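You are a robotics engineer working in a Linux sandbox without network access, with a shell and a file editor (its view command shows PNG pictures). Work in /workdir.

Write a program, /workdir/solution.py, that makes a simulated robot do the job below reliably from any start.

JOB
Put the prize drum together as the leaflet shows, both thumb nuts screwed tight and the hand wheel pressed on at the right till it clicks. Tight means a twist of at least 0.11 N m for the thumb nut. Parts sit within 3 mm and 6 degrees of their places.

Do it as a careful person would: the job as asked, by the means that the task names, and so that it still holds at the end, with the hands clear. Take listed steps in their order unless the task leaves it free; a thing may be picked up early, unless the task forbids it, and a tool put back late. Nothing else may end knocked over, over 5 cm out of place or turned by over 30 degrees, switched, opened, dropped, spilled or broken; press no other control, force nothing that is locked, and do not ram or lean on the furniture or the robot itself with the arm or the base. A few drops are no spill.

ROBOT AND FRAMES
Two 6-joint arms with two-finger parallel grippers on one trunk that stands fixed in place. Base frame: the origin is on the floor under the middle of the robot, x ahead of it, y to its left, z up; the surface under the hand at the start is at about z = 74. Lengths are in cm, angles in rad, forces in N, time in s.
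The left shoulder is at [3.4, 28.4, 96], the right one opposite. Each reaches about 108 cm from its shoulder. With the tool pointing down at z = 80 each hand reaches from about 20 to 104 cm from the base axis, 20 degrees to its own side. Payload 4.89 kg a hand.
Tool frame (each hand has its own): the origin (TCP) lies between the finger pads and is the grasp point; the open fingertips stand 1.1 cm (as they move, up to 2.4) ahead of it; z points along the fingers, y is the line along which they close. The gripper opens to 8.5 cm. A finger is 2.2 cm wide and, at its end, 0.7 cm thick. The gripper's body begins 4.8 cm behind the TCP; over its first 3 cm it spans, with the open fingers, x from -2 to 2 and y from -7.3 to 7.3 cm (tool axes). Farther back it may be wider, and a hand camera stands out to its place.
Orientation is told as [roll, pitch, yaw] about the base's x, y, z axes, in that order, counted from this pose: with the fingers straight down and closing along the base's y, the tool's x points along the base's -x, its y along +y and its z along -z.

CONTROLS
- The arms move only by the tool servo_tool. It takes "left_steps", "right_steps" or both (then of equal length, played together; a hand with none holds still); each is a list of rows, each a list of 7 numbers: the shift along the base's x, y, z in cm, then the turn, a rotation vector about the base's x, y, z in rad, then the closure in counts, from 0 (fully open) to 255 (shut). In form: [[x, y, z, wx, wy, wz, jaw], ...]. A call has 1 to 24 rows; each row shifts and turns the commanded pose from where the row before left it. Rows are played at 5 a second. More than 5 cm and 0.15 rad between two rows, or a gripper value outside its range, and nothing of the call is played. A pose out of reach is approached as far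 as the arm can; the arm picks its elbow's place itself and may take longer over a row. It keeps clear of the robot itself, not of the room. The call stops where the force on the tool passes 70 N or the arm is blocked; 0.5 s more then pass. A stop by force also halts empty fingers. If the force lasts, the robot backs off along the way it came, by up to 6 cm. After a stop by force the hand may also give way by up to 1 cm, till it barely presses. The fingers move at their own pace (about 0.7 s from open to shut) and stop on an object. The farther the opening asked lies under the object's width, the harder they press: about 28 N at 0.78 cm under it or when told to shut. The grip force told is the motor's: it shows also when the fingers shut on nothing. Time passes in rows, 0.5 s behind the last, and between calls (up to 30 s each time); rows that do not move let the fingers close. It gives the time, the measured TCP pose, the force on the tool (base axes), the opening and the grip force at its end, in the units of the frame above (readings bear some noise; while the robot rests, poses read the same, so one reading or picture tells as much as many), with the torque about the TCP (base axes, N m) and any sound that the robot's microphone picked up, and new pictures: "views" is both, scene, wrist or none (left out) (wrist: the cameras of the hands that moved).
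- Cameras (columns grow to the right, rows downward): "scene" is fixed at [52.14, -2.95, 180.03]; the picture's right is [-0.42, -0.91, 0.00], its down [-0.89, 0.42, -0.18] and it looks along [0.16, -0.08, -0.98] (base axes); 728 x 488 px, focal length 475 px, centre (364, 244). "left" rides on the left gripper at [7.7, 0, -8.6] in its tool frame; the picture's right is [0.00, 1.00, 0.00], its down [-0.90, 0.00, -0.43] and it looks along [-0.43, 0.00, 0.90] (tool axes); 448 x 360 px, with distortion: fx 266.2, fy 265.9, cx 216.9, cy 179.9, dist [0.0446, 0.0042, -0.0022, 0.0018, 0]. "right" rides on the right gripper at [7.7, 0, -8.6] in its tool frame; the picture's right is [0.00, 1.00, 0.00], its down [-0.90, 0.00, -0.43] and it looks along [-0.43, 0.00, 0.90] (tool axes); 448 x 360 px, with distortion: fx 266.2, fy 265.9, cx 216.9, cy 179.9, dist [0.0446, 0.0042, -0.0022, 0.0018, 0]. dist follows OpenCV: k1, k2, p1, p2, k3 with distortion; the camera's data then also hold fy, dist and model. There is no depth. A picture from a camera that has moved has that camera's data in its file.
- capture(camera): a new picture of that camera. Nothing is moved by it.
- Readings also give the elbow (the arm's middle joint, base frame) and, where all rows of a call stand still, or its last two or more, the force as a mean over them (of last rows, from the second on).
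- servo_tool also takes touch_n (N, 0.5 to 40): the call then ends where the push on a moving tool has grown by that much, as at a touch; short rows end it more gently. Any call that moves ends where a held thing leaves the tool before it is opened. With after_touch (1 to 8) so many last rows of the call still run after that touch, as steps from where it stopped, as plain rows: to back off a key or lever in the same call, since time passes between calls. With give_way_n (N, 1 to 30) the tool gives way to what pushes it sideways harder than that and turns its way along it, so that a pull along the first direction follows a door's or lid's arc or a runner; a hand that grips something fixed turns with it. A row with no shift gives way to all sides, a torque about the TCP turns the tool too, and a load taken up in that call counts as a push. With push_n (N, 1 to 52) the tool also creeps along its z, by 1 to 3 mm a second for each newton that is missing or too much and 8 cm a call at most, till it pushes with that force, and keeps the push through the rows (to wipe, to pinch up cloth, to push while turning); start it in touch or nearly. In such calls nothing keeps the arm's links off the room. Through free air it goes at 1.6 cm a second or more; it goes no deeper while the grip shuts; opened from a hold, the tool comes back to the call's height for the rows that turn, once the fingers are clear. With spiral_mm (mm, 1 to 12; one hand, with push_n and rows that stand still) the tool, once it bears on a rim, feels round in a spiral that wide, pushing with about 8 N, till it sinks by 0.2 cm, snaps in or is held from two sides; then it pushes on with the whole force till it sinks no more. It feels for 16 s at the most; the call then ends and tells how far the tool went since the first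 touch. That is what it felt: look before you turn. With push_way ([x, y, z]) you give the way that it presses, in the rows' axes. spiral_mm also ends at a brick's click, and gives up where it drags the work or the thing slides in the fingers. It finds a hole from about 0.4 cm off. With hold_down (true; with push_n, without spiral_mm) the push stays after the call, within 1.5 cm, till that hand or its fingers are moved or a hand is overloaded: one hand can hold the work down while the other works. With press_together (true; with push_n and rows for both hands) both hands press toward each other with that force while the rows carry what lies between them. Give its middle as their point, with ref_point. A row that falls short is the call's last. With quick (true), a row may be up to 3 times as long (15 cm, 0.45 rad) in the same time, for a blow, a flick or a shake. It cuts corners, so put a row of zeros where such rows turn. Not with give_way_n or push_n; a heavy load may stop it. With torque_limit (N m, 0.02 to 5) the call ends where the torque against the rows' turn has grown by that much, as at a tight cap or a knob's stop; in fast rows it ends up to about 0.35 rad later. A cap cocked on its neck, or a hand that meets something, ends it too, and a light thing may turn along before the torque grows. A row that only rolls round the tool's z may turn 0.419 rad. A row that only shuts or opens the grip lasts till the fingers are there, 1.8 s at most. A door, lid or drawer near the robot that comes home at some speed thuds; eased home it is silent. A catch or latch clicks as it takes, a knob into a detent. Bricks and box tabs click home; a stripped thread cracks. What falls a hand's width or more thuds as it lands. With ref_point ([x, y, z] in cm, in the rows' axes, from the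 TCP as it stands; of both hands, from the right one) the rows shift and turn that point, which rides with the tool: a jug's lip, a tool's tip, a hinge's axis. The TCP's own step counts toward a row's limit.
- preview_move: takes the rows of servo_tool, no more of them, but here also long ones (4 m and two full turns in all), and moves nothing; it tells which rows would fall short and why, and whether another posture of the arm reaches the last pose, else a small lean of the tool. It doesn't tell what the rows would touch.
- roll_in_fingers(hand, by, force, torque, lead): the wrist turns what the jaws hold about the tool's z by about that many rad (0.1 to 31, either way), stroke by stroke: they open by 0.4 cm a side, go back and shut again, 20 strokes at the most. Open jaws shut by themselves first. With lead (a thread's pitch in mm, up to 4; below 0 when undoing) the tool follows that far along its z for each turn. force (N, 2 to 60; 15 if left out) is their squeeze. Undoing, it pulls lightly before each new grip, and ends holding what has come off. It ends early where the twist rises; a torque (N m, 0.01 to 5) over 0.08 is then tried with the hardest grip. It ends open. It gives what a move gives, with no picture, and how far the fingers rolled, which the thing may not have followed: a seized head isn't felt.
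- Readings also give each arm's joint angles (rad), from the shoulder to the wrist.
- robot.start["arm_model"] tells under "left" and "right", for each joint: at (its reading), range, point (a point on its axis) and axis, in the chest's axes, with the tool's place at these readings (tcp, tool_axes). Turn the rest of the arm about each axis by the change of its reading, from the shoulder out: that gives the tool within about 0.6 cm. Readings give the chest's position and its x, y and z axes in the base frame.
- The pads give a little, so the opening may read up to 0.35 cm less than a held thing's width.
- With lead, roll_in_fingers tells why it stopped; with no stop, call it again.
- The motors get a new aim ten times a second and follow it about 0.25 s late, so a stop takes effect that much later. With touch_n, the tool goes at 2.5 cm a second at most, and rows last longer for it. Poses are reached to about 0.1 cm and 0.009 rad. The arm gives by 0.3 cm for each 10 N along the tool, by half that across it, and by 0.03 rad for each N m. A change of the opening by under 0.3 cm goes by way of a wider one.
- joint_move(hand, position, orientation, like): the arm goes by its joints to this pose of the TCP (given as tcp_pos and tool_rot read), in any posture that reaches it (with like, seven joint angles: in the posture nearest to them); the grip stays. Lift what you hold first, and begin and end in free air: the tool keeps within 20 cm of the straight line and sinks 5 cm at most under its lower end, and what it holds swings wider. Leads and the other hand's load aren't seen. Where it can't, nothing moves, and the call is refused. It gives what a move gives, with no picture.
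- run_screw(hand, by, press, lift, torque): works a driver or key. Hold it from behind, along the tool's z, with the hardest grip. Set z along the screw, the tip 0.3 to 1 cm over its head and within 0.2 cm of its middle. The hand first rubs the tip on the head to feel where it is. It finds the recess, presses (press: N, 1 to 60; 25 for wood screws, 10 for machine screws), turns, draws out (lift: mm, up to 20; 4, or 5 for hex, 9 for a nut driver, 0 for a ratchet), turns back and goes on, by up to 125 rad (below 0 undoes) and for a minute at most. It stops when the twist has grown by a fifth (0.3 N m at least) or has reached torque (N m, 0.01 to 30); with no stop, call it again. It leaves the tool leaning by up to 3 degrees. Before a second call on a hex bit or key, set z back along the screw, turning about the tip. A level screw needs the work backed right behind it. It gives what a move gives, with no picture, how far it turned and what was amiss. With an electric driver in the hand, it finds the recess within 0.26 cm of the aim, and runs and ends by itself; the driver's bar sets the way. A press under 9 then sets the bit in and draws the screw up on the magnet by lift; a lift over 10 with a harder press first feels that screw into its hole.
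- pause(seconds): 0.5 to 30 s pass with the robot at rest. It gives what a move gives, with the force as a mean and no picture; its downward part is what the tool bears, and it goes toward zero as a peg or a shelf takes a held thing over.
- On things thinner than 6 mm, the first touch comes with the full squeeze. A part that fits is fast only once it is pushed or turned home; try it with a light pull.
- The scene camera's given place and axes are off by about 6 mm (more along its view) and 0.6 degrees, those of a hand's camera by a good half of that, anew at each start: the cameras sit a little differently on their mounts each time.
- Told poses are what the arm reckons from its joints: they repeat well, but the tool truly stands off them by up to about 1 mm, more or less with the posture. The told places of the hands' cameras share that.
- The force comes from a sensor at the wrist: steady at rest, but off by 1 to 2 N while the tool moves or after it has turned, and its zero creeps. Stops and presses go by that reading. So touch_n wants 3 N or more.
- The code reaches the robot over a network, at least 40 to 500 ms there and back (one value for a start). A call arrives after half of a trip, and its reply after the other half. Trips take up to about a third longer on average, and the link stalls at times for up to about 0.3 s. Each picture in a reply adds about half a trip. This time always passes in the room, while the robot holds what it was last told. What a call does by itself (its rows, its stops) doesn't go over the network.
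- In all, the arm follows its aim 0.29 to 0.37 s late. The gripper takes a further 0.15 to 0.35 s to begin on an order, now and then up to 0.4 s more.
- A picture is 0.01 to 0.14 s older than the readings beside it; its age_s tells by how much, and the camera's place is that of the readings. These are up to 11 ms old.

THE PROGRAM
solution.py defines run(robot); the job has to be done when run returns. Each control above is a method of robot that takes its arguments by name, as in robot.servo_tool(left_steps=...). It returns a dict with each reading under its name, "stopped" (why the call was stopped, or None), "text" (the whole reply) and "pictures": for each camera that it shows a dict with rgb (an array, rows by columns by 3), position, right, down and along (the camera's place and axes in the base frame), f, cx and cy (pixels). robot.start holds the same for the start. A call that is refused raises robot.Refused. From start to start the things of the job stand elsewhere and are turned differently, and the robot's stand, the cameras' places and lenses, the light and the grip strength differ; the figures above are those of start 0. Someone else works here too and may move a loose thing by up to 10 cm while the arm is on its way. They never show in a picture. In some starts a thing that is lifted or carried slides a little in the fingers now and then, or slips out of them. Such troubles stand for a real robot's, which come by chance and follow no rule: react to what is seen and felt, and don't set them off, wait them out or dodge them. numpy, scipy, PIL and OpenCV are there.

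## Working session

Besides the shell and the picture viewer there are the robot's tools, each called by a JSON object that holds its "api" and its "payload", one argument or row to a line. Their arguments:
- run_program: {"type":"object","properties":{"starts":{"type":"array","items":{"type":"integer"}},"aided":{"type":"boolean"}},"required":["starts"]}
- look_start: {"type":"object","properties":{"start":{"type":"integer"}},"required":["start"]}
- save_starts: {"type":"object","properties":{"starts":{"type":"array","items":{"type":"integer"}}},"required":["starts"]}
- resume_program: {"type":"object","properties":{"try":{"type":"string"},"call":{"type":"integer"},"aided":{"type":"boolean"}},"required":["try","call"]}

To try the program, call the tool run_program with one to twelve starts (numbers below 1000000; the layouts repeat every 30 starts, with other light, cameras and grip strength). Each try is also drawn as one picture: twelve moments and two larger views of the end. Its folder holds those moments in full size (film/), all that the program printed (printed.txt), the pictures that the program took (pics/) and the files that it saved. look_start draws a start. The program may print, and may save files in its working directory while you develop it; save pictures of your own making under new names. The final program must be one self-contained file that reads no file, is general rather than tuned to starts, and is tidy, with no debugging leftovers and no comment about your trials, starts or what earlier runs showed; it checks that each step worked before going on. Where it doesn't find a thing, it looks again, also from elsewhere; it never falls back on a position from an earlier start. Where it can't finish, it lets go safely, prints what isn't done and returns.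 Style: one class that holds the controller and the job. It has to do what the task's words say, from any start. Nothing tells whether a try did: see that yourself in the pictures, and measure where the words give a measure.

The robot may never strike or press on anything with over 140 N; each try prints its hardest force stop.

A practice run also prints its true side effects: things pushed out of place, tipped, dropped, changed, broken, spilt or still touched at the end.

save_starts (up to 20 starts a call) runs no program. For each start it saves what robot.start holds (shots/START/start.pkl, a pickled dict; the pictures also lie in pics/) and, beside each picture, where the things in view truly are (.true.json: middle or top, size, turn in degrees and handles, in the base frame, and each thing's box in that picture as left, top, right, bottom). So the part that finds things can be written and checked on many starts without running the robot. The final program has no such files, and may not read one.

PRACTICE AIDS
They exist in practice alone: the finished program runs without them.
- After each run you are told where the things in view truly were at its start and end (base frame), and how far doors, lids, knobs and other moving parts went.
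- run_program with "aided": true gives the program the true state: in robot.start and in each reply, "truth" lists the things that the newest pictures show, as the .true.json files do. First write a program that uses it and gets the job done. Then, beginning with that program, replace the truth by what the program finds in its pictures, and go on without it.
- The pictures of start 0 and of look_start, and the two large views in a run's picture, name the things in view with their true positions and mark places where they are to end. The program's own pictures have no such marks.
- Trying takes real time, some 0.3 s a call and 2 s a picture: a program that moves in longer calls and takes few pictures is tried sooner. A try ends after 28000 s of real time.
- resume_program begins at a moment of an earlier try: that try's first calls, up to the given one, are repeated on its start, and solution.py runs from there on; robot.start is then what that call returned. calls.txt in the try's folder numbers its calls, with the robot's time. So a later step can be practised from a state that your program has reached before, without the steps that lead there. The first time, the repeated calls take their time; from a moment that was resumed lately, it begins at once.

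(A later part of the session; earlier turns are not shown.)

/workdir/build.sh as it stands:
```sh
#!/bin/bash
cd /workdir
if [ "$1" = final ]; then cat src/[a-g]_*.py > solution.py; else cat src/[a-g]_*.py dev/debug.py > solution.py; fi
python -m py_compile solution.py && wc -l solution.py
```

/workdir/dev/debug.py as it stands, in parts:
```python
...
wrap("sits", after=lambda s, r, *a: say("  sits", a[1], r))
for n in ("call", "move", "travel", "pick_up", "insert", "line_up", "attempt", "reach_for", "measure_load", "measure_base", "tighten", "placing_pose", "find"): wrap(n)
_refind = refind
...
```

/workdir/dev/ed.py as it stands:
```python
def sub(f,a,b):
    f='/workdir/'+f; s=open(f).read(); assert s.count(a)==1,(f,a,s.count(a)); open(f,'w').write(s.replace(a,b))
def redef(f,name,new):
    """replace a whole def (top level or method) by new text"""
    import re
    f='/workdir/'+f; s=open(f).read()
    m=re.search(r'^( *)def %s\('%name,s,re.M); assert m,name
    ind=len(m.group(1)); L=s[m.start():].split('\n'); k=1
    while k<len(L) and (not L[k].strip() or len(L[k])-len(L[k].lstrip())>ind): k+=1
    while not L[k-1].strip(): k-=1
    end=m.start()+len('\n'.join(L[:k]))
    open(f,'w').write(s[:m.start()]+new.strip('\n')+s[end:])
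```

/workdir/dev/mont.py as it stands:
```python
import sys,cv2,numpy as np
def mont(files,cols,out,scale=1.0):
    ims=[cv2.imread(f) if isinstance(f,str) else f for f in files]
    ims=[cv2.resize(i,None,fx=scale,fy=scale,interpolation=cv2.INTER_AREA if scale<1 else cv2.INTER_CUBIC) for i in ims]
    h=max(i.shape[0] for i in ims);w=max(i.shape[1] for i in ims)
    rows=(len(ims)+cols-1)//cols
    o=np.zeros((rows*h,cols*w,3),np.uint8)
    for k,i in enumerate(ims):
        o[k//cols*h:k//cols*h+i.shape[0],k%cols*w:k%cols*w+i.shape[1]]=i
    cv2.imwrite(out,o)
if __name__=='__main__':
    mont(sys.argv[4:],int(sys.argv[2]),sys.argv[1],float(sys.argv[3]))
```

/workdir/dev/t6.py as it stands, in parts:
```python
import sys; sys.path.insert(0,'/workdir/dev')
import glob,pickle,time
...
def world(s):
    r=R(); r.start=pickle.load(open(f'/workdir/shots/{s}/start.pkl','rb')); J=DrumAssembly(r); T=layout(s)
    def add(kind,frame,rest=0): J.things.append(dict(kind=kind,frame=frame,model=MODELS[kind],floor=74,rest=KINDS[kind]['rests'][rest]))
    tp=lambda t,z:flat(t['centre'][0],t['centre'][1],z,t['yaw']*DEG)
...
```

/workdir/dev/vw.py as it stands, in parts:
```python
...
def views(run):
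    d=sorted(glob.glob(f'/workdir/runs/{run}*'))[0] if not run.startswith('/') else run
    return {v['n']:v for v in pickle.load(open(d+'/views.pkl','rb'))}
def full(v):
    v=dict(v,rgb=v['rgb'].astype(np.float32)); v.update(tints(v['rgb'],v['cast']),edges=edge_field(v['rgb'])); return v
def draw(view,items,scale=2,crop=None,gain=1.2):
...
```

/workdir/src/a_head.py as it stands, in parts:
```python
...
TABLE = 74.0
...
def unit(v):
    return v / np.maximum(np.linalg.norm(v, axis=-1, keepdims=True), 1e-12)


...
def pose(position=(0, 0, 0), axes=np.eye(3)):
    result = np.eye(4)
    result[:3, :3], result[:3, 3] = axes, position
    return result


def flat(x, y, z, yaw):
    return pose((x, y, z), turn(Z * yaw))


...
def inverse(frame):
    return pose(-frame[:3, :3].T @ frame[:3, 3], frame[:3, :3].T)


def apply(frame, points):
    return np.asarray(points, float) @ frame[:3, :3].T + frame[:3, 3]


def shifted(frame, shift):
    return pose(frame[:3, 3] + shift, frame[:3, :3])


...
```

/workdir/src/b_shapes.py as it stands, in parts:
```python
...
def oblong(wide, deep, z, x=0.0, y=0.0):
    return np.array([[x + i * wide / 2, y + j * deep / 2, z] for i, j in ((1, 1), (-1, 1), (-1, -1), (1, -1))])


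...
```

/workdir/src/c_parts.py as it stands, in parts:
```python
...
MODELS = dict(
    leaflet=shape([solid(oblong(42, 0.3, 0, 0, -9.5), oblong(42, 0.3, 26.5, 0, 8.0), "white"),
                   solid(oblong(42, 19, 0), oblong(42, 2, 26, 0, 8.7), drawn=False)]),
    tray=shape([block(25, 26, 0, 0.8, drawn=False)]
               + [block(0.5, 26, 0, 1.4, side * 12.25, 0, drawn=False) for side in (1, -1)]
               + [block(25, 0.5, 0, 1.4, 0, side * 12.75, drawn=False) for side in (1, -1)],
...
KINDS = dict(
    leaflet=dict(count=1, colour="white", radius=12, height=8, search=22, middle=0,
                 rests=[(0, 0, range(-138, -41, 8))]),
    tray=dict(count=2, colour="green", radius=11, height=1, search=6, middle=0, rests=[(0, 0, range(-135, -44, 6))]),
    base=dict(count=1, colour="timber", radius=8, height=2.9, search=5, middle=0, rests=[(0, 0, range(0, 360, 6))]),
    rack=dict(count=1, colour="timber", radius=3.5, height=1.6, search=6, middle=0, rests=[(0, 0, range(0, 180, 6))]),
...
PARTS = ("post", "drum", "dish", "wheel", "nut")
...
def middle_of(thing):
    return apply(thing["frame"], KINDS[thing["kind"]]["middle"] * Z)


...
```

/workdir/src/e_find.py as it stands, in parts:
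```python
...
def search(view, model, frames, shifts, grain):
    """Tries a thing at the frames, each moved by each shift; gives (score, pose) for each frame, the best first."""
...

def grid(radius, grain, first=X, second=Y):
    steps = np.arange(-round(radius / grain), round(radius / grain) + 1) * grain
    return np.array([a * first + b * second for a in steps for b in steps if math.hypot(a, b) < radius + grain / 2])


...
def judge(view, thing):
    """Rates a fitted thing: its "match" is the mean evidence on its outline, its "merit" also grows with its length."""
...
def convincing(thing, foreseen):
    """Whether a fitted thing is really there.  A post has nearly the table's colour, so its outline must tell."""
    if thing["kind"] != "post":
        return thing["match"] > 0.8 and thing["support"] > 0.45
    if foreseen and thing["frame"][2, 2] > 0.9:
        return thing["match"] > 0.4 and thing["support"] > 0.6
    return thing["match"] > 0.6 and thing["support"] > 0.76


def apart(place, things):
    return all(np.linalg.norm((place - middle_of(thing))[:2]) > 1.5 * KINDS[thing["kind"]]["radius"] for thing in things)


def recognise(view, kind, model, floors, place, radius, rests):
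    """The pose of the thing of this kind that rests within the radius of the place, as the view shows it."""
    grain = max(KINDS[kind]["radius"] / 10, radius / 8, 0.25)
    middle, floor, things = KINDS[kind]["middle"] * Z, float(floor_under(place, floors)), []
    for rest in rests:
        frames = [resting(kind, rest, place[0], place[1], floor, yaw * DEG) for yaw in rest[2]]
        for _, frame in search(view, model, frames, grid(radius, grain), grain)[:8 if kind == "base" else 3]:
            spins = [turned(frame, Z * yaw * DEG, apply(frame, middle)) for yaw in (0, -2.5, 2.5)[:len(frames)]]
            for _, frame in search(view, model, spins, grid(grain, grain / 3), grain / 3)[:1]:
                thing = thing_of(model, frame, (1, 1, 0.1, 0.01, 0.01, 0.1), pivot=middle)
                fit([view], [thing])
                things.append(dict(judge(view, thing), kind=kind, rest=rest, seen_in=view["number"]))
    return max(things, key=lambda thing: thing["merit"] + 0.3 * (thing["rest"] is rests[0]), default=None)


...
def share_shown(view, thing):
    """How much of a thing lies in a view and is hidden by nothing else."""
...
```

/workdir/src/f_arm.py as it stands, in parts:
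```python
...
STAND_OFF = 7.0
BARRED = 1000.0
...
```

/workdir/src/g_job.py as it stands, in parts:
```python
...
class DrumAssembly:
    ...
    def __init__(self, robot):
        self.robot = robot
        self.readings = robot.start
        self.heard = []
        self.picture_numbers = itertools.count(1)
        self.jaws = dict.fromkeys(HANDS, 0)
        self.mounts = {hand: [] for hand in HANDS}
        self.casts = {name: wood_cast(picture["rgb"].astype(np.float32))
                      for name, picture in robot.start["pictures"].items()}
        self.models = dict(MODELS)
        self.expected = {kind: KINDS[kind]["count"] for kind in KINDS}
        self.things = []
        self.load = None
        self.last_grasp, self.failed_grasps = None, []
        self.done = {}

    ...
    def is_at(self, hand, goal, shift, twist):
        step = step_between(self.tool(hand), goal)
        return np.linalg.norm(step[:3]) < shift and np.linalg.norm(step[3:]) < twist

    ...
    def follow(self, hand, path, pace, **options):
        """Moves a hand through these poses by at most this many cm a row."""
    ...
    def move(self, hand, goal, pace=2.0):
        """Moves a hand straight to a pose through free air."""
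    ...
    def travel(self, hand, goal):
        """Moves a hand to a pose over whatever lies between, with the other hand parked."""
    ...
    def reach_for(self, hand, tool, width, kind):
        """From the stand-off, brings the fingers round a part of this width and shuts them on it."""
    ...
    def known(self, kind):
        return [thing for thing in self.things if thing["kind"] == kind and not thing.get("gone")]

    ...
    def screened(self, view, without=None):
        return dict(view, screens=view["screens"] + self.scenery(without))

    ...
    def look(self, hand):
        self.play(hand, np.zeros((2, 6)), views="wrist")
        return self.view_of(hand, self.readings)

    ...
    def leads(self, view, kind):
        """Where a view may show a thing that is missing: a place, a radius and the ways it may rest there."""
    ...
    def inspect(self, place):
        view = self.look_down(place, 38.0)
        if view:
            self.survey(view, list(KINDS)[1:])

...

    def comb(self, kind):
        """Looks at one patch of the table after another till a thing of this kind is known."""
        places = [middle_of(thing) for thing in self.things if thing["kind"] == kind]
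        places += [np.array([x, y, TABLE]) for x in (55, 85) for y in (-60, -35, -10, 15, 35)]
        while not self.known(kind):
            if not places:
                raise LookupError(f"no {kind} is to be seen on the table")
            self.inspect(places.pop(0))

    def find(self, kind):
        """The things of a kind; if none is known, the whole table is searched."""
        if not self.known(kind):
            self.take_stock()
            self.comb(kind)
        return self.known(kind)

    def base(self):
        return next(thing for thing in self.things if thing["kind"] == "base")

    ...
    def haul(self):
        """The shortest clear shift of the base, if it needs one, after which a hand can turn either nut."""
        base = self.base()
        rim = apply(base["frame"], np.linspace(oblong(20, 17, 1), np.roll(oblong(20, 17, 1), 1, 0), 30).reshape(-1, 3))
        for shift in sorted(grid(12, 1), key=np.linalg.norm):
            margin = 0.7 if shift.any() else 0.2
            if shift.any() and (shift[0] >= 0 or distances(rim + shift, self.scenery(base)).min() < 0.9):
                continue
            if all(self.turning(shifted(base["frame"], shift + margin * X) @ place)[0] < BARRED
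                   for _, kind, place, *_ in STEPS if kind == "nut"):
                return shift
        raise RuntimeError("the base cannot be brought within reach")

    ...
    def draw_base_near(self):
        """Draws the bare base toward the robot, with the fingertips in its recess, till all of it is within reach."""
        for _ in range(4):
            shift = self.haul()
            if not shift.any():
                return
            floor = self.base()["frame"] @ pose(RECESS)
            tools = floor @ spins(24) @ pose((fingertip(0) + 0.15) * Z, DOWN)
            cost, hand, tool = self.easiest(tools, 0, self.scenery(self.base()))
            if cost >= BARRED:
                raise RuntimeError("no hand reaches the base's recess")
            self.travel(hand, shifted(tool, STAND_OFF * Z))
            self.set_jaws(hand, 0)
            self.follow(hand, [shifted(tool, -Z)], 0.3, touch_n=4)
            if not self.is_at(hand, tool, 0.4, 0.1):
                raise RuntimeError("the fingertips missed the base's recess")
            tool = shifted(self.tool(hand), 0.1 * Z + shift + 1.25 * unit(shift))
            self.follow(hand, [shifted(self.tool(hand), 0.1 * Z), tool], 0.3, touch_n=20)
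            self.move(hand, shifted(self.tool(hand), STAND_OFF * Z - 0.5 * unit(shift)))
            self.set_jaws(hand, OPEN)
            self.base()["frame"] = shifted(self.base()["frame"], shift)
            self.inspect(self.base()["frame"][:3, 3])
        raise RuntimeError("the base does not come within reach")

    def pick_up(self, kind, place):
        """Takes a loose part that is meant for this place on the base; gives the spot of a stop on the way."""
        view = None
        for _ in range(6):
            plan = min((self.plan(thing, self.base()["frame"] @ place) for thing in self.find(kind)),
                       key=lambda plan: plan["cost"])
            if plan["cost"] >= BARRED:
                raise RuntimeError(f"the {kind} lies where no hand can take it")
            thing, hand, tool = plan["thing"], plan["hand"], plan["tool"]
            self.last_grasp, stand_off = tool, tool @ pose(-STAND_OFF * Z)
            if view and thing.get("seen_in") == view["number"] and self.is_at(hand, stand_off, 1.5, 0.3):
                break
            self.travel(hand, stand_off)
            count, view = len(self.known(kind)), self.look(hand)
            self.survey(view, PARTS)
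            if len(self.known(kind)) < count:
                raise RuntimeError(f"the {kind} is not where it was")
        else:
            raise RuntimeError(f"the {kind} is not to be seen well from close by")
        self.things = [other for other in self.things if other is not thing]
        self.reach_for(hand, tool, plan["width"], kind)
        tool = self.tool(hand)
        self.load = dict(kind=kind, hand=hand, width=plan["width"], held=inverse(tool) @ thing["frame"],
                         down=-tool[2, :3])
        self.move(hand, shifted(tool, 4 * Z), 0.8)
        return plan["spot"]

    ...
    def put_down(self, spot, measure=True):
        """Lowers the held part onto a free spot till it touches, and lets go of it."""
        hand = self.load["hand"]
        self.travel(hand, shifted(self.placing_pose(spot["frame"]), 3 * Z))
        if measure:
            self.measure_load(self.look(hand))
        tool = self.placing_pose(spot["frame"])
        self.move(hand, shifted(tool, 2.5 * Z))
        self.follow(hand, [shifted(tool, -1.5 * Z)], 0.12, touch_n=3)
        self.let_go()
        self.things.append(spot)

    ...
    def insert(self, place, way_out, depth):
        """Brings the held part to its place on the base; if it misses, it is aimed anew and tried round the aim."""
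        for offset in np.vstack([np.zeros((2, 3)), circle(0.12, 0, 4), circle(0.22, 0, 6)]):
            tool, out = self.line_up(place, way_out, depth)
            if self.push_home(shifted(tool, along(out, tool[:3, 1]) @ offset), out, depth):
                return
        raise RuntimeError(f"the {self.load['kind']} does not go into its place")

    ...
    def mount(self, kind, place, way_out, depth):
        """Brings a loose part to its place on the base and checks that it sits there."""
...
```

{"api": "run_program", "payload": {
  "starts": [61,79,66,68],
  "aided": true
}}

```text
start 61: the program ran to its end; ended at 735 s after 331 calls; force stops 0; side effects: none; picture: runs/017_start61/film.png
truly, at the start (base frame, cm): drum base middle [73.4, -10.3, 75.4], turned -87.0 degrees; drum post middle [61.4, 19.6, 80.9], turned 0.0 degrees; drum post middle [70.4, 19.6, 80.9], turned 0.0 degrees; prize drum middle [68.1, -37.2, 79.6], turned 152.0 degrees; catch dish middle [70.2, 7.1, 75.1], turned 17.0 degrees; thumb nut middle [63.3, 31.3, 75.7], turned -136.0 degrees; thumb nut middle [60.5, 25.5, 75.7], turned 119.0 degrees; hand wheel middle [59.7, -30.7, 76.2], turned -141.0 degrees; drum wheel tray middle [63.7, -36.1, 74.7], turned -96.0 degrees; drum post tray middle [63.9, 25.1, 75.2], turned -90.0 degrees; prize drum leaflet middle [97.9, -5.7, 87.3], turned -99.0 degrees
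truly, at the end (base frame, cm): drum base middle [73.4, -10.3, 75.4], turned -87.0 degrees; drum post middle [76.8, -16.9, 81.0], turned 93.0 degrees; drum post middle [76.0, -3.2, 81.0], turned -87.0 degrees; prize drum middle [76.5, -11.0, 85.3], turned 4.0 degrees; catch dish middle [68.3, -10.6, 77.3], turned 20.0 degrees; thumb nut middle [76.0, -3.1, 87.0], turned 168.0 degrees; thumb nut middle [76.8, -17.0, 87.0], turned 144.0 degrees; hand wheel middle [77.0, -20.3, 85.3], turned 4.0 degrees; drum wheel tray middle [63.7, -36.1, 74.7], turned -96.0 degrees
The prize drum is put together.

start 79: the program ran to its end; ended at 554 s after 253 calls; force stops 0; side effects: none; picture: runs/017_start79/film.png
truly, at the start (base frame, cm): drum base middle [82.9, -5.4, 75.4], turned -104.0 degrees; drum post middle [69.7, 25.7, 80.9], turned -4.0 degrees; drum post middle [78.7, 25.0, 80.9], turned -4.0 degrees; prize drum middle [79.8, -35.7, 79.6], turned 153.0 degrees; catch dish middle [63.2, -9.4, 75.1], turned 74.0 degrees; thumb nut middle [93.8, 12.9, 74.9], turned -177.0 degrees; thumb nut middle [80.9, 40.4, 75.7], turned -112.0 degrees; hand wheel middle [65.3, -39.4, 76.2], turned 138.0 degrees; drum post tray middle [72.7, 31.0, 75.2], turned -94.0 degrees; drum wheel tray middle [75.2, -35.9, 74.7], turned -81.0 degrees
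truly, at the end (base frame, cm): drum base middle [78.8, -4.0, 75.4], turned -105.0 degrees; drum post middle [69.7, 25.7, 80.9], turned -4.0 degrees; drum post middle [80.0, -11.4, 80.9], turned -104.0 degrees; prize drum middle [79.8, -35.7, 79.6], turned 153.0 degrees; catch dish middle [73.8, -2.8, 77.3], turned 74.0 degrees; thumb nut middle [93.8, 12.9, 74.9], turned -177.0 degrees; thumb nut middle [80.9, 40.4, 75.7], turned -112.0 degrees; hand wheel middle [65.3, -39.4, 76.2], turned 138.0 degrees; prize drum leaflet middle [108.9, -3.7, 87.3], turned -87.0 degrees; drum post tray middle [72.7, 31.0, 75.2], turned -94.0 degrees
Setback with the dish in the recess: the base cannot be brought within reach.
Setback with the dish in the recess: the base cannot be brought within reach.
Setback with the dish in the recess: the base cannot be brought within reach.
Setback with the left post in its socket: the post lies where no hand can take it.
Setback with the left post in its socket: the post lies where no hand can take it.
CUT OFF by the dev hook

start 66: the program ran to its end; ended at 775 s after 323 calls; force stops 0; side effects: none; picture: runs/017_start66/film.png
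truly, at the start (base frame, cm): drum base middle [67.4, -10.9, 75.4], turned 142.0 degrees; drum post middle [61.9, 15.8, 80.9], turned -10.0 degrees; drum post middle [70.8, 14.2, 80.9], turned -10.0 degrees; prize drum middle [69.1, -44.4, 79.6], turned 153.0 degrees; catch dish middle [56.3, 22.5, 75.9], turned 37.0 degrees; thumb nut middle [76.4, 25.5, 75.7], turned -115.0 degrees; thumb nut middle [66.6, 27.7, 75.7], turned -124.0 degrees; hand wheel middle [61.5, -27.8, 75.4], turned 161.0 degrees; drum post tray middle [65.4, 20.7, 75.2], turned -100.0 degrees; drum wheel tray middle [64.6, -43.7, 74.7], turned -90.0 degrees; prize drum leaflet middle [99.4, -11.5, 87.3], turned -80.0 degrees
truly, at the end (base frame, cm): drum base middle [67.4, -10.9, 75.4], turned 142.0 degrees; drum post middle [71.0, -17.5, 81.0], turned -38.0 degrees; drum post middle [60.2, -9.1, 80.9], turned -38.0 degrees; prize drum middle [64.9, -12.7, 85.3], turned 52.0 degrees; catch dish middle [70.6, -6.8, 77.3], turned 29.0 degrees; thumb nut middle [60.2, -9.1, 87.0], turned -120.0 degrees; thumb nut middle [71.1, -17.5, 87.0], turned -119.0 degrees; hand wheel middle [57.5, -7.0, 85.3], turned -128.0 degrees; drum wheel tray middle [64.6, -43.7, 74.7], turned -90.0 degrees
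The prize drum is put together.

start 68: the program ran to its end; ended at 697 s after 310 calls; force stops 0; side effects: none; picture: runs/017_start68/film.png
truly, at the start (base frame, cm): drum base middle [62.1, -7.5, 75.4], turned 164.0 degrees; drum post middle [64.0, 23.0, 80.9], turned -7.0 degrees; drum post middle [73.0, 22.0, 80.9], turned -7.0 degrees; prize drum middle [69.6, -33.8, 79.6], turned 154.0 degrees; catch dish middle [79.2, 1.4, 75.1], turned -62.0 degrees; thumb nut middle [70.5, 32.6, 75.7], turned 57.0 degrees; thumb nut middle [58.9, 39.0, 75.7], turned 145.0 degrees; hand wheel middle [47.8, -24.0, 75.4], turned 61.0 degrees; drum wheel tray middle [65.1, -33.2, 74.7], turned -90.0 degrees; drum post tray middle [67.2, 28.2, 75.2], turned -97.0 degrees
truly, at the end (base frame, cm): drum base middle [62.1, -7.5, 75.4], turned 164.0 degrees; drum post middle [54.6, -8.5, 81.0], turned -16.0 degrees; drum post middle [67.9, -12.2, 81.0], turned -16.0 degrees; prize drum middle [60.5, -10.1, 85.3], turned -106.0 degrees; catch dish middle [63.5, -2.4, 77.3], turned -63.0 degrees; thumb nut middle [54.5, -8.5, 87.0], turned 57.0 degrees; thumb nut middle [68.0, -12.2, 87.0], turned 9.0 degrees; hand wheel middle [51.4, -7.6, 85.3], turned 74.0 degrees
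The prize drum is put together.
```

```bash
cd /workdir; cat > dev/lg.sh <<'E'
#!/bin/bash
# lg.sh run pattern-for-things [from] [to]
f=$(ls -d /workdir/runs/$1*)/log.txt
sed -n "${3:-1},${4:-\$}p" $f | python3 -c "
import sys,re
for l in sys.stdin:
    l=l.rstrip()
    if l.startswith('   things'):
        a,b=l[10:].split('|'); l='   things '+'; '.join(x.strip() for x in a.split(';') if re.search('$2',x))+' |'+b.replace(\"'\",'')
    if l.startswith('view'): l=re.sub(r'z\(.*?\)|mount.*','',l)
    print(l[:200])
"
E
chmod +x dev/lg.sh; dev/lg.sh 017_start79 'post|base' 1 48; echo ...; n=$(grep -n "=== mount post" runs/017_start79/log.txt | head -1 | cut -d: -f1); dev/lg.sh 017_start79 'post|rack' $n | head -60
```

```text
view 1 left c0 t0 (62.18 40.56 100.80)y180 
view 2 right c0 t0 (54.81 -11.81 103.66)y180 
view 3 scene c3 t7
     rejected foreseen post (71.0 27.4 80.8) r0 m0.39 s0.89
     rejected  post (77.1 1.9 77.9) r90 m0.74 s0.61
     rejected  dish (55.8 56.3 76.3) r76 m0.78 s0.54
   things base(84.3 -3.9 74.0) r0 y-104 m1.37 s0.99; post(112.0 -66.1 80.0) r0 y42 m0.66 s0.87; post(80.0 26.7 80.8) r0 y2 m0.42 s0.85 | missing [nut]
view 4 right c8 t25 (71.67 -34.53 101.23)y180 
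   things  | missing [nut]
view 5 right c13 t36 (83.26 -5.86 101.61)y60 
   things base(82.9 -5.3 73.9) r0 y-104 m1.27 s0.96 | missing [nut]
view 6 left c23 t56 (75.86 33.79 101.56)y-150 
   things post(78.9 25.1 80.8) r0 y174 m0.75 s0.78 | missing []
!! attempt c23 the base cannot be brought within reach
view 7 scene c28 t65
     rejected foreseen post (76.6 25.2 75.9) r90 m0.47 s0.60
     rejected foreseen post (71.0 27.4 80.8) r0 m0.36 s0.83
     rejected  post (77.1 1.9 77.9) r90 m0.74 s0.60
   things base(84.3 -3.9 74.0) r0 y-104 m1.37 s1.00; post(111.4 -65.4 80.0) r0 y41 m0.70 s0.91; post(80.0 26.7 80.8) r0 y2 m0.40 s0.86 | missing [nut]
view 8 right c33 t82 (71.78 -34.53 101.24)y-180 
   things  | missing [nut]
view 9 right c38 t94 (83.12 -5.90 101.58)y60 
   things base(82.9 -5.3 73.9) r0 y-104 m1.26 s0.97 | missing [nut]
view 10 left c46 t112 (75.78 33.86 101.60)y-150 
   things post(78.8 25.1 80.8) r0 y173 m0.76 s0.81 | missing []
view 11 left c51 t121 (77.93 -0.96 94.80)y-90 
   refind base (82.99 -5.21 73.85)z(0.00 -0.00 1.00)y-104 moved (0.07 0.11 -0.07) (0.0 -0.0 0.0) m1.33 s0.82 L277
   refind sits (77.67 -3.69 76.06)z(0.00 -0.00 1.00)y-104 moved (-0.18 -0.33 0.01) (-0.1 0.1 -0.1) m0.34 s0.37 L55
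     rejected foreseen dish (77.7 -3.7 77.2) r0 m0.34 s0.37
  sits dish False
    c57 l 4 (77.93 -3.96 78.58) F(-0.2 -0.4 0.2) w 0.0
    c58 l 4 (77.93 -3.96 78.56) F(0.3 0.0 0.8) w 0.0 stopped in row 3 (left hand): touch
    c59 l 20 (73.00 -2.70 79.17) F(5.2 -0.4 7.2) w 0.0
view 12 left c68 t162 (78.30 -2.03 101.57)y-75 
   things base(81.1 -4.7 73.8) r0 y-104 m1.18 s0.88 | missing []
!! attempt c68 the base cannot be brought within reach
view 13 scene c74 t173
     rejected foreseen post (76.8 25.2 75.9) r90 m0.47 s0.64
     rejected foreseen post (71.0 27.4 80.8) r0 m0.37 s0.82
     rejected  post (75.3 2.2 77.9) r90 m0.73 s0.59
   things base(82.5 -3.4 74.0) r0 y-104 m1.37 s0.99; post(112.8 -66.9 80.0) r0 y43 m0.67 s0.87; post(80.0 26.7 80.8) r0 y-0 m0.43 s0.85 | missing [nut]
view 14 right c79 t191 (71.76 -34.42 101.24)y-180 
   things  | missing [nut]
view 15 right c84 t202 (81.84 -5.60 101.52)y75 
   things base(81.0 -4.9 73.9) r0 y-104 m1.27 s0.97 | missing [nut]
view 16 left c94 t222 (75.76 33.86 101.58)y-150 
   things post(78.9 25.1 80.8) r0 y174 m0.74 s0.81 | missing []
view 17 left c99 t232 (76.75 -0.72 94.77)y-105 
...
=== mount post c192 t426 cpu 55
  plan post 1001.0 right 1.6 (116.93 -71.53 75.10)z(-0.67 0.74 0.00)y128
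  plan post 1.1 left 1.6 (78.87 24.96 84.09)z(0.03 0.26 -0.97)y-96
view 28 left c197 t438 (78.69 23.22 90.77)y-96
   things post(78.8 25.1 80.8) r0 y-4 m0.95 s0.78 | missing []
  plan post 1001.0 right 1.6 (116.93 -71.53 75.10)z(-0.67 0.74 0.00)y128
  plan post 0.5 left 1.6 (78.77 25.04 84.07)z(0.02 0.26 -0.97)y-94
    c202 l 5 (78.83 25.02 84.18) F(0.2 -0.2 0.4) w 3.24
view 29 left c212 t466 (82.41 -11.96 87.59)y166
   refind load (82.54 -11.99 78.32)z(-0.00 0.00 1.00)y-104 moved (0.04 0.02 -0.03) (-0.1 0.1 0.0) m0.92 s0.81 L163
   refind base (78.96 -4.10 73.96)z(0.00 -0.00 1.00)y-104 moved (-0.03 -0.02 -0.04) (0.0 0.1 0.4) m1.26 s0.71 L190
    c216 l 12 (80.08 -11.42 84.68) F(0.6 1.2 0.8) w 1.58
    c217 l 12 (80.09 -11.45 84.09) F(0.6 0.4 1.8) w 1.58 stopped in row 19 (left hand): touch
  push post True (80.08 -11.42 84.02)z(0.25 -0.06 -0.97)y166 err (0.01 -0.03 0.07)
view 30 left c223 t489 (78.24 -11.03 90.79)y166
   refind base (79.03 -4.08 73.98)z(0.00 0.00 1.00)y-104 moved (0.07 0.02 -0.02) (-0.0 0.1 -0.2) m1.47 s0.80 L246
   refind sits (80.14 -11.41 74.69)z(0.00 0.00 1.00)y-105 moved (-0.01 -0.08 -0.09) (-0.1 -0.3 -0.4) m0.95 s0.82 L144
  sits post True
=== mount post c223 t489 cpu 59
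  plan post 1001.1 left 1.6 (116.92 -71.52 75.02)z(-0.65 0.72 0.26)y132
!! pick_up c223 the post lies where no hand can take it
view 31 scene c228 t501
   things rack(75.5 27.1 74.8) r0 y176 m1.21 s0.96; post(114.3 -68.6 80.0) r0 y44 m0.87 s0.92 | missing [nut]
view 32 right c233 t514 (71.80 -34.51 101.27)y-180 
   things  | missing [nut]
view 33 right c238 t525 (79.68 -4.74 101.54)y75 
   things  | missing [nut]
view 34 left c248 t545 (75.80 33.82 101.65)y-150
   things rack(74.4 25.4 74.8) r0 y175 m1.13 s0.97 | missing []
view 35 left c253 t554 (82.68 4.77 98.38)y-75
   refind base (78.86 -3.84 73.88)z(-0.00 -0.01 1.00)y-105 moved (0.02 0.07 -0.04) (-0.1 0.1 0.0) m1.23 s0.82 L391
   refind sits (83.54 1.59 74.77)z(-0.01 -0.00 1.00)y-105 moved (0.33 0.11 0.03) (0.4 -0.2 -0.1) m0.24 s0.44 L98
     rejected foreseen post (83.5 1.6 80.8) r0 m0.24 s0.44
  sits post False
=== mount post c253 t554 cpu 68
  plan post 1001.1 left 1.6 (114.34 -68.68 83.29)z(-0.18 0.19 -0.97)y-46
!! pick_up c253 the post lies where no hand can take it
end cpu 69
```

```bash
cd /workdir; python - <<'E'
import sys; sys.path.insert(0,'/workdir/dev')
from ed import *
G='src/g_job.py'
sub(G,'''        self.last_grasp, self.failed_grasps = None, []
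''','''        self.refuted = []
        self.last_grasp, self.failed_grasps = None, []
''')
redef(G,'survey','''
    def doubts(self, thing):
        """How often a thing of this kind was sought in vain at this place."""
        return sum(other["kind"] == thing["kind"] and not apart(middle_of(thing), [other]) for other in self.refuted)

    def credit(self, thing):
        return thing["match"] + thing["support"] + 0.5 * thing["close"] - self.doubts(thing)

    def survey(self, view, kinds):
        """Brings what is known of these kinds of things up to date with a view.

        A thing that is not where it was counts as gone, but is kept clear of till it turns up elsewhere.
        """
        for kind in (kind for kind in kinds if self.expected[kind]):
            before, found, gone = [thing for thing in self.things if thing["kind"] == kind], [], []
            self.things = [thing for thing in self.things if thing["kind"] != kind]
            scene, model, floors = self.screened(view), self.models[kind], self.floors(kind)
            for old in before:
                shown = share_shown(scene, old)
                thing = shown > 0.6 and recognise(scene, kind, model, floors, middle_of(old), 2.5, KINDS[kind]["rests"])
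                if thing and convincing(thing, foreseen=True) and apart(middle_of(thing), found):
                    found.append(thing)
                elif shown < 0.85 and not old.get("gone"):
                    found.append(old)
                else:
                    gone.append(dict(old, gone=True))
            sure = sum(thing["close"] and not self.doubts(thing) for thing in found) >= self.expected[kind]
            for place, radius, rests in [] if sure else self.leads(scene, kind):
                thing = apart(place, found) and recognise(scene, kind, model, floors, place, radius, rests)
                if (thing and convincing(thing, foreseen=radius <= 1) and share_shown(scene, thing) > 0.55
                        and apart(middle_of(thing), found)):
                    found.append(thing)
            self.things += (sorted(found, key=self.credit, reverse=True) + gone)[:self.expected[kind]]
''')
redef(G,'comb','''
    def comb(self, kind):
        """Looks at one patch of the table after another till a thing of this kind is known and not in doubt."""
        places = [middle_of(thing) for thing in self.things if thing["kind"] == kind]
        places += [np.array([x, y, TABLE]) for x in (55, 85) for y in (-60, -35, -10, 15, 35)]
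        while places and all(self.doubts(thing) for thing in self.known(kind)):
            self.inspect(places.pop(0))
        if not self.known(kind):
            raise LookupError(f"no {kind} is to be seen on the table")
''')
s=open('/workdir/'+G).read(); a=s.index('    def find(self'); b=s.index('    def base(self'); open('/workdir/'+G,'w').write(s[:a]+s[b:])
redef(G,'pick_up','''
    def approach(self, kind, place):
        """Brings a hand to the stand-off of a loose part that is meant for this place; gives the plan for it."""
        view = None
        for _ in range(6):
            plans = [self.plan(thing, self.base()["frame"] @ place) for thing in self.known(kind)]
            plan = min(plans, key=lambda plan: plan["cost"] + 3 * self.doubts(plan["thing"]))
            thing, hand, stand_off = plan["thing"], plan["hand"], plan["tool"] @ pose(-STAND_OFF * Z)
            if plan["cost"] >= BARRED:
                self.refuted += self.known(kind)
                raise RuntimeError(f"the {kind} lies where no hand can take it")
            if view and thing["seen_in"] == view["number"] and self.is_at(hand, stand_off, 1.5, 0.3):
                return plan
            self.last_grasp = plan["tool"]
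            self.travel(hand, stand_off)
            view = self.look(hand)
            self.survey(view, PARTS)
            if all(other["seen_in"] != view["number"] for other in self.known(kind)):
                self.refuted.append(thing)
                raise RuntimeError(f"the {kind} is not where it was")
        raise RuntimeError(f"the {kind} is not to be seen well from close by")

    def pick_up(self, kind, place):
        """Takes a loose part that is meant for this place on the base; gives the spot of a stop on the way."""
        plan = self.approach(kind, place)
        thing, hand = plan["thing"], plan["hand"]
        self.things = [other for other in self.things if other is not thing]
        self.reach_for(hand, plan["tool"], plan["width"], kind)
        tool = self.tool(hand)
        self.load = dict(kind=kind, hand=hand, width=plan["width"], held=inverse(tool) @ thing["frame"],
                         down=-tool[2, :3])
        self.move(hand, shifted(tool, 4 * Z), 0.8)
        return plan["spot"]
''')
sub(G,'''        self.things.append(spot)''','''        self.things.append(dict(spot, match=1.0, support=1.0, close=True, seen_in=None))''')
sub(G,'''        for _ in range(4):
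            spot = self.pick_up(kind, place)''','''        self.comb(kind)
        for _ in range(4):
            spot = self.pick_up(kind, place)''')
sub(G,'''        rim = apply(base["frame"], np.linspace(oblong(20, 17, 1), np.roll(oblong(20, 17, 1), 1, 0), 30).reshape(-1, 3))
''','''        corners = apply(base["frame"], oblong(20, 17, 1.3))
        rim = np.linspace(corners, np.roll(corners, 1, 0), 30)
''')
sub(G,'''        for _ in range(4):
            shift = self.haul()''','''        for _ in range(6):
            shift = self.haul()''')
sub(G,'''            tool = shifted(self.tool(hand), 0.1 * Z + shift + 1.25 * unit(shift))
            self.follow(hand, [shifted(self.tool(hand), 0.1 * Z), tool], 0.3, touch_n=20)
''','''            pressed = shifted(self.tool(hand), -0.25 * Z)
            self.follow(hand, [pressed, shifted(pressed, shift + 1.25 * unit(shift))], 0.3, touch_n=25)
''')
F='src/e_find.py'
sub(F,'''                things.append(dict(judge(view, thing), kind=kind, rest=rest, seen_in=view["number"]))''','''                things.append(dict(judge(view, thing), kind=kind, rest=rest, seen_in=view["number"],
                                   close="tool" in view))''')
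sub(F,'thing["match"] > 0.4 and thing["support"] > 0.6','thing["match"] > 0.33 and thing["support"] > 0.6')
sub('dev/debug.py',', "placing_pose", "find")',', "placing_pose", "approach", "comb")')
sub('dev/t6.py',"floor=74,","match=1,support=1,close=True,seen_in=0,")
E
./build.sh; grep -h "rejected foreseen" runs/01[67]*/log.txt | awk '{print $3,$(NF-2),$(NF-1),$NF}' | sort | uniq -c | sort -k2,3 -k4,4r | awk '{printf "%s; ", $0}' | sed 's/  */ /g' | cut -c1-2500; echo; grep -h "refind sits" -A1 runs/017*/log.txt | grep -v "^--" | paste - - | grep True | sed -E 's/.*moved//' | sort -k11 | cut -c1-100
```

```text
1503 solution.py
 1 base r0 m0.77 s0.59; 1 base r0 m0.68 s0.55; 1 base r0 m0.67 s0.50; 1 base r0 m0.66 s0.52; 1 base r0 m0.65 s0.56; 1 base r0 m0.64 s0.56; 1 base r0 m0.64 s0.57; 1 base r0 m0.64 s0.62; 1 base r0 m0.63 s0.54; 1 base r0 m0.63 s0.56; 1 base r0 m0.63 s0.58; 1 base r0 m0.63 s0.60; 2 base r0 m0.63 s0.51; 1 base r0 m0.62 s0.56; 1 base r0 m0.61 s0.54; 1 base r0 m0.61 s0.56; 1 base r0 m0.61 s0.57; 1 base r0 m0.60 s0.53; 1 base r0 m0.58 s0.52; 1 dish r0 m0.34 s0.37; 1 dish r0 m0.31 s0.34; 1 dish r0 m0.31 s0.37; 1 dish r0 m0.15 s0.25; 1 nut r0 m0.17 s0.33; 1 nut r0 m0.17 s0.35; 1 nut r0 m0.16 s0.43; 1 nut r0 m0.04 s0.45; 1 nut r0 m0.03 s0.37; 1 nut r0 m0.01 s0.48; 1 nut r0 m-0.00 s0.45; 1 nut r90 m0.48 s0.72; 1 nut r90 m0.42 s0.70; 1 nut r90 m0.42 s0.75; 1 nut r90 m0.18 s0.28; 1 nut r90 m0.18 s0.31; 1 nut r90 m0.18 s0.32; 2 nut r90 m0.18 s0.30; 2 nut r90 m0.18 s0.35; 1 nut r90 m0.16 s0.19; 1 nut r90 m0.16 s0.25; 1 nut r90 m0.15 s0.20; 1 nut r90 m0.15 s0.24; 2 nut r90 m0.15 s0.22; 1 nut r90 m0.14 s0.23; 1 post r0 m0.83 s0.59; 1 post r0 m0.39 s0.89; 1 post r0 m0.37 s0.82; 1 post r0 m0.36 s0.83; 1 post r0 m0.36 s0.89; 1 post r0 m0.24 s0.44; 1 post r0 m0.21 s0.32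; 1 post r0 m0.20 s0.32; 1 post r0 m0.18 s0.33; 1 post r0 m0.18 s0.34; 1 post r0 m0.12 s0.33; 1 post r0 m0.12 s0.35; 1 post r0 m0.11 s0.31; 1 post r90 m0.48 s0.62; 1 post r90 m0.47 s0.60; 1 post r90 m0.47 s0.64; 2 tray r0 m0.78 s0.50; 1 tray r0 m0.77 s0.48; 1 tray r0 m0.77 s0.50; 2 tray r0 m0.77 s0.49; 1 tray r0 m0.76 s0.49; 1 wheel r0 m1.22 s0.43; 1 wheel r0 m1.12 s0.42; 

 (-0.00 -0.02 0.07) (0.1 0.0 0.1) m1.35 s1.00 L57	  sits dish True
 (-0.02 -0.02 -0.05) (0.0 -0.0 0.0) m1.55 s0.98 L57	  sits dish True
 (-0.05 0.04 0.03) (0.1 0.2 0.2) m1.70 s1.00 L74	  sits dish True
 (-0.07 -0.04 -0.02) (-0.0 -0.1 -0.1) m1.67 s0.97 L72	  sits dish True
 (-0.09 -0.02 -0.02) (0.0 -0.1 -0.1) m1.53 s1.00 L57	  sits dish True
 (0.00 -0.04 0.07) (0.3 0.0 -0.0) m1.69 s1.00 L70	  sits dish True
 (0.04 -0.04 -0.00) (0.2 0.4 0.1) m1.75 s1.00 L77	  sits dish True
 (-0.06 0.03 -0.01) (-0.4 -0.1 15.1) m1.18 s0.77 L484	  sits drum True
 (0.01 0.06 -0.01) (-0.1 0.3 0.9) m1.12 s0.78 L513	  sits drum True
 (0.05 0.03 -0.09) (0.2 0.1 35.0) m1.21 s0.59 L494	  sits drum True
 (-0.02 0.04 0.07) (-0.6 -0.1 0.0) m1.28 s0.83 L52	  sits nut True
 (-0.03 -0.03 0.07) (0.6 -0.0 -0.0) m1.36 s0.89 L52	  sits nut True
 (-0.03 -0.04 0.01) (0.2 -0.3 -0.0) m1.26 s0.83 L53	  sits nut True
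 (-0.05 -0.02 0.09) (-0.0 0.7 0.0) m1.19 s0.89 L52	  sits nut True
 (-0.07 -0.02 0.11) (-0.1 -0.4 0.0) m1.29 s0.87 L52	  sits nut True
 (-0.07 0.02 0.11) (0.6 -0.6 0.0) m1.21 s0.95 L52	  sits nut True
 (-0.12 0.01 0.12) (0.4 -0.8 0.1) m1.33 s0.84 L52	  sits nut True
 (0.01 0.03 0.11) (0.2 0.3 -0.0) m1.20 s0.77 L52	  sits nut True
 (0.02 -0.04 0.14) (0.2 0.5 -0.1) m1.23 s0.86 L52	  sits nut True
 (0.03 0.00 0.04) (-0.1 0.3 -0.0) m1.20 s0.77 L52	  sits nut True
 (0.03 0.01 0.04) (-0.1 0.2 -0.0) m1.21 s0.78 L52	  sits nut True
 (0.03 0.02 0.08) (0.1 0.3 0.0) m1.26 s0.83 L52	  sits nut True
 (0.04 0.04 0.11) (0.2 0.3 0.1) m1.24 s0.75 L52	  sits nut True
 (0.07 0.06 0.05) (-0.5 0.2 -0.1) m1.35 s0.92 L52	  sits nut True
 (0.09 -0.03 0.11) (0.4 0.2 0.0) m1.40 s0.94 L52	  sits nut True
 (0.09 0.03 0.03) (-0.3 0.7 -0.0) m1.37 s0.90 L56	  sits nut True
 (0.10 0.02 0.02) (0.3 1.0 -0.1) m1.34 s0.91 L57	  sits nut True
 (0.15 0.01 0.09) (0.0 0.9 0.0) m1.31 s0.95 L52	  sits nut True
 (-0.01 -0.08 -0.09) (-0.1 -0.3 -0.4) m0.95 s0.82 L144	  sits post True
 (-0.02 -0.03 -0.10) (0.2 0.3 -0.4) m0.87 s0.85 L201	  sits post True
 (-0.02 0.00 -0.07) (0.3 -0.1 0.0) m0.86 s0.74 L187	  sits post True
 (-0.04 0.05 -0.01) (-0.0 -0.2 -0.3) m0.77 s0.82 L195	  sits post True
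 (-0.06 0.02 -0.03) (0.1 -0.4 -0.0) m0.82 s0.82 L198	  sits post True
 (0.01 -0.01 -0.16) (-0.1 -0.5 0.4) m0.70 s0.78 L198	  sits post True
 (0.05 0.02 0.01) (-0.0 0.5 -0.8) m0.97 s0.92 L191	  sits post True
 (-0.02 0.11 0.06) (0.9 -0.3 0.4) m1.32 s0.92 L237	  sits wheel True
 (0.01 0.10 -0.16) (0.1 -0.0 0.4) m1.42 s0.98 L225	  sits wheel True
 (0.04 0.07 -0.35) (1.4 0.3 -0.2) m1.26 s0.81 L235	  sits wheel True
```

```bash
cd /workdir; for f in runs/01[67]*/log.txt; do awk -v f=$f '/^view/{v=$2" "$3} /rejected foreseen/ && (/nut.*r90 m0.4/ || /wheel/ || /m0.83 s0.59/ || /tray/){print f,v,$0}' $f; done | cut -c1-120
```

```text
runs/016_start60/log.txt 46 scene      rejected foreseen wheel (60.5 -52.6 76.1) r0 m1.22 s0.43
runs/016_start60/log.txt 55 right      rejected foreseen wheel (60.9 -52.2 76.1) r0 m1.12 s0.42
runs/016_start63/log.txt 10 right      rejected foreseen post (62.6 12.0 80.8) r0 m0.83 s0.59
runs/016_start63/log.txt 37 left      rejected foreseen nut (65.0 -8.6 78.1) r90 m0.42 s0.70
runs/016_start63/log.txt 41 left      rejected foreseen nut (65.1 -8.8 78.1) r90 m0.48 s0.72
runs/016_start63/log.txt 49 right      rejected foreseen nut (64.7 -9.2 78.1) r90 m0.42 s0.75
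runs/016_start66/log.txt 23 scene      rejected foreseen tray (64.8 22.1 74.0) r0 m0.76 s0.49
runs/016_start66/log.txt 27 scene      rejected foreseen tray (64.8 22.1 74.0) r0 m0.78 s0.50
runs/016_start66/log.txt 31 scene      rejected foreseen tray (64.8 22.1 74.0) r0 m0.77 s0.49
runs/016_start66/log.txt 35 scene      rejected foreseen tray (64.8 22.1 74.0) r0 m0.77 s0.49
runs/016_start66/log.txt 39 scene      rejected foreseen tray (64.8 22.1 74.0) r0 m0.77 s0.48
runs/016_start66/log.txt 43 scene      rejected foreseen tray (64.8 22.1 74.0) r0 m0.77 s0.50
runs/016_start66/log.txt 47 scene      rejected foreseen tray (64.8 22.1 74.0) r0 m0.78 s0.50
```

```bash
cd /workdir; cat > dev/z1.py <<'E'
import sys; sys.path.insert(0,'/workdir/dev')
from vw import *
V=views('016_start60'); ims=[]
for n in (9,55):
    v=full(V[n]); fl=[t for t in v['things'] if t['kind']=='tray']
    for rests in ([KINDS['wheel']['rests'][0]],[KINDS['wheel']['rests'][1]]):
        t=recognise(dict(v,screens=v['screens']+[(x['frame'],x['model']['solids']) for x in fl]),'wheel',MODELS['wheel'],fl,np.array([61,-52.3,76]),2,rests); print(n,t['match'],t['support'],t['merit'],middle_of(t))
        ims.append(draw(v,[(t['model'],t['frame'])],6,12))
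print([t for t in V[9]['truth'] if t['name']=='hand wheel'])
V=views('016_start63'); v=V[10]; t=dict(model=MODELS['post'],frame=flat(62.5,12,74.8,0)); ims.append(draw(v,[(t['model'],t['frame'])],3,12))
mont(ims,5,'/workdir/v/m.png',1)
E
python dev/z1.py
```

```text
9 0.9450011770684751 0.3959363958233603 6.3606404188064865 [ 60.9  -52.27  76.1 ]
9 1.1290551253917411 0.7915664922463842 12.074612501364337 [ 60.76 -52.38  75.96]
55 1.119426780697975 0.4232606555440428 8.321420924570008 [ 60.88 -52.2   76.09]
55 1.1269406601317764 0.41349585644726744 8.219987187834702 [ 60.89 -52.23  75.99]
[{'name': 'hand wheel', 'centre': [61.1, -52.3, 75.6], 'size': [4.2, 4.2, 2.9], 'yaw': 105.0, 'tilt': 57, 'foot_top_z': [72.8, 78.5]}]
```

View /workdir/v/m.png

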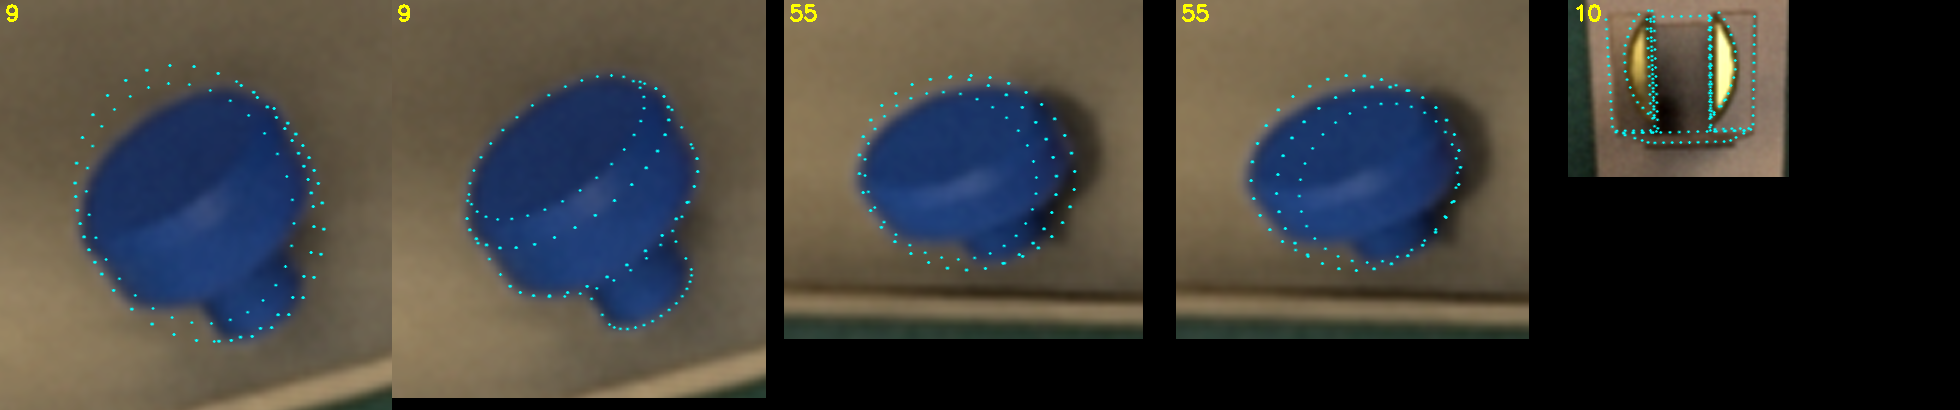

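```bash
cd /workdir; python - <<'E'
import sys; sys.path.insert(0,'/workdir/dev')
from ed import *
F='src/e_find.py'
sub(F,'''        for _, frame in search(view, model, frames, grid(radius, grain), grain)[:8 if kind == "base" else 3]:
''','''        for frame in varied(search(view, model, frames, grid(radius, grain), grain))[:6]:
''')
sub(F,'''def grid(radius''','''def varied(found):
    """The poses that a search found, without those that are turned much like a better one."""
    frames = []
    for _, frame in found:
        if all(np.linalg.norm(frame[:3, :3] - other[:3, :3]) > 0.55 for other in frames):
            frames.append(frame)
    return frames


def grid(radius''')
E
./build.sh; python dev/z1.py; python dev/p1.py 016_start60 wheel | cut -c1-150 | grep T | head -20; python dev/p1.py 016_start63 post 4,5,6,10,11,12,13| cut -c1-200
```

```text
1512 solution.py
9 0.9450011770684751 0.3959363958233603 6.3606404188064865 [ 60.9  -52.27  76.1 ]
9 1.1290551253917411 0.7915664922463842 12.074612501364337 [ 60.76 -52.38  75.96]
55 1.119426780697975 0.4232606555440428 8.321420924570008 [ 60.88 -52.2   76.09]
55 1.0919509672738956 0.8055501813176745 11.298316533792358 [ 60.7  -52.26  75.98]
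[{'name': 'hand wheel', 'centre': [61.1, -52.3, 75.6], 'size': [4.2, 4.2, 2.9], 'yaw': 105.0, 'tilt': 57, 'foot_top_z': [72.8, 78.5]}]
4 r 1 T r57 m1.16 s0.82 sh1.0 b1.00 0s
8 s 1 T r57 m1.09 s0.87 sh1.0 b0.98 | f r57 m0.55 s0.65 sh1.0 b0.54 2s
9 r 1 T r57 m1.13 s0.79 sh1.0 b1.00 0s
46 s 1 T r57 m1.07 s0.82 sh1.0 b0.97 1s
47 r 1 T r57 m1.03 s0.71 sh1.0 b0.97 0s
50 s 1 T r57 m1.09 s0.85 sh1.0 b0.98 | f r57 m0.53 s0.62 sh1.0 b0.52 2s
51 r 1 T r57 m1.04 s0.74 sh1.0 b0.96 0s
54 r 1 T r57 m1.25 s0.72 sh1.0 b0.99 0s
55 r 1 T r57 m1.09 s0.73 sh1.0 b0.99 0s
59 r 1 T r57 m0.90 s0.57 sh1.0 b0.72 0s
4 r 2 f r90 m0.86 s0.67 sh0.6 t0.99 y0.00 6s
5 r 2 T r0 m0.65 s0.96 sh0.0 t1.00 | T r0 m0.84 s0.74 sh0.0 t1.00 | f r90 m0.90 s0.69 sh0.6 t0.77 y0.00 | T r0 m0.80 s0.70 sh0.0 t1.00 7s
6 l 2 T r0 m0.63 s0.77 sh0.9 t0.52 y0.37 | T r0 m0.87 s0.91 sh0.9 t0.44 y0.63 | T r0 m0.64 s0.78 sh0.9 t0.52 y0.37 6s
10 r 2 T r0 m0.83 s0.60 sh0.9 t0.50 y0.55 | T r0 m0.73 s0.81 sh0.9 t0.77 y0.49 6s
12 r 2 T r0 m1.04 s0.80 sh0.0 t0.95 | f r90 m1.02 s0.72 sh0.6 t0.81 y0.00 | f r90 m0.97 s0.70 sh0.7 t0.96 | T r0 m0.82 s0.70 sh0.9 t0.81 y0.28 7s
13 r 2 T r0 m0.94 s0.81 sh0.9 t0.71 y0.63 3s
```

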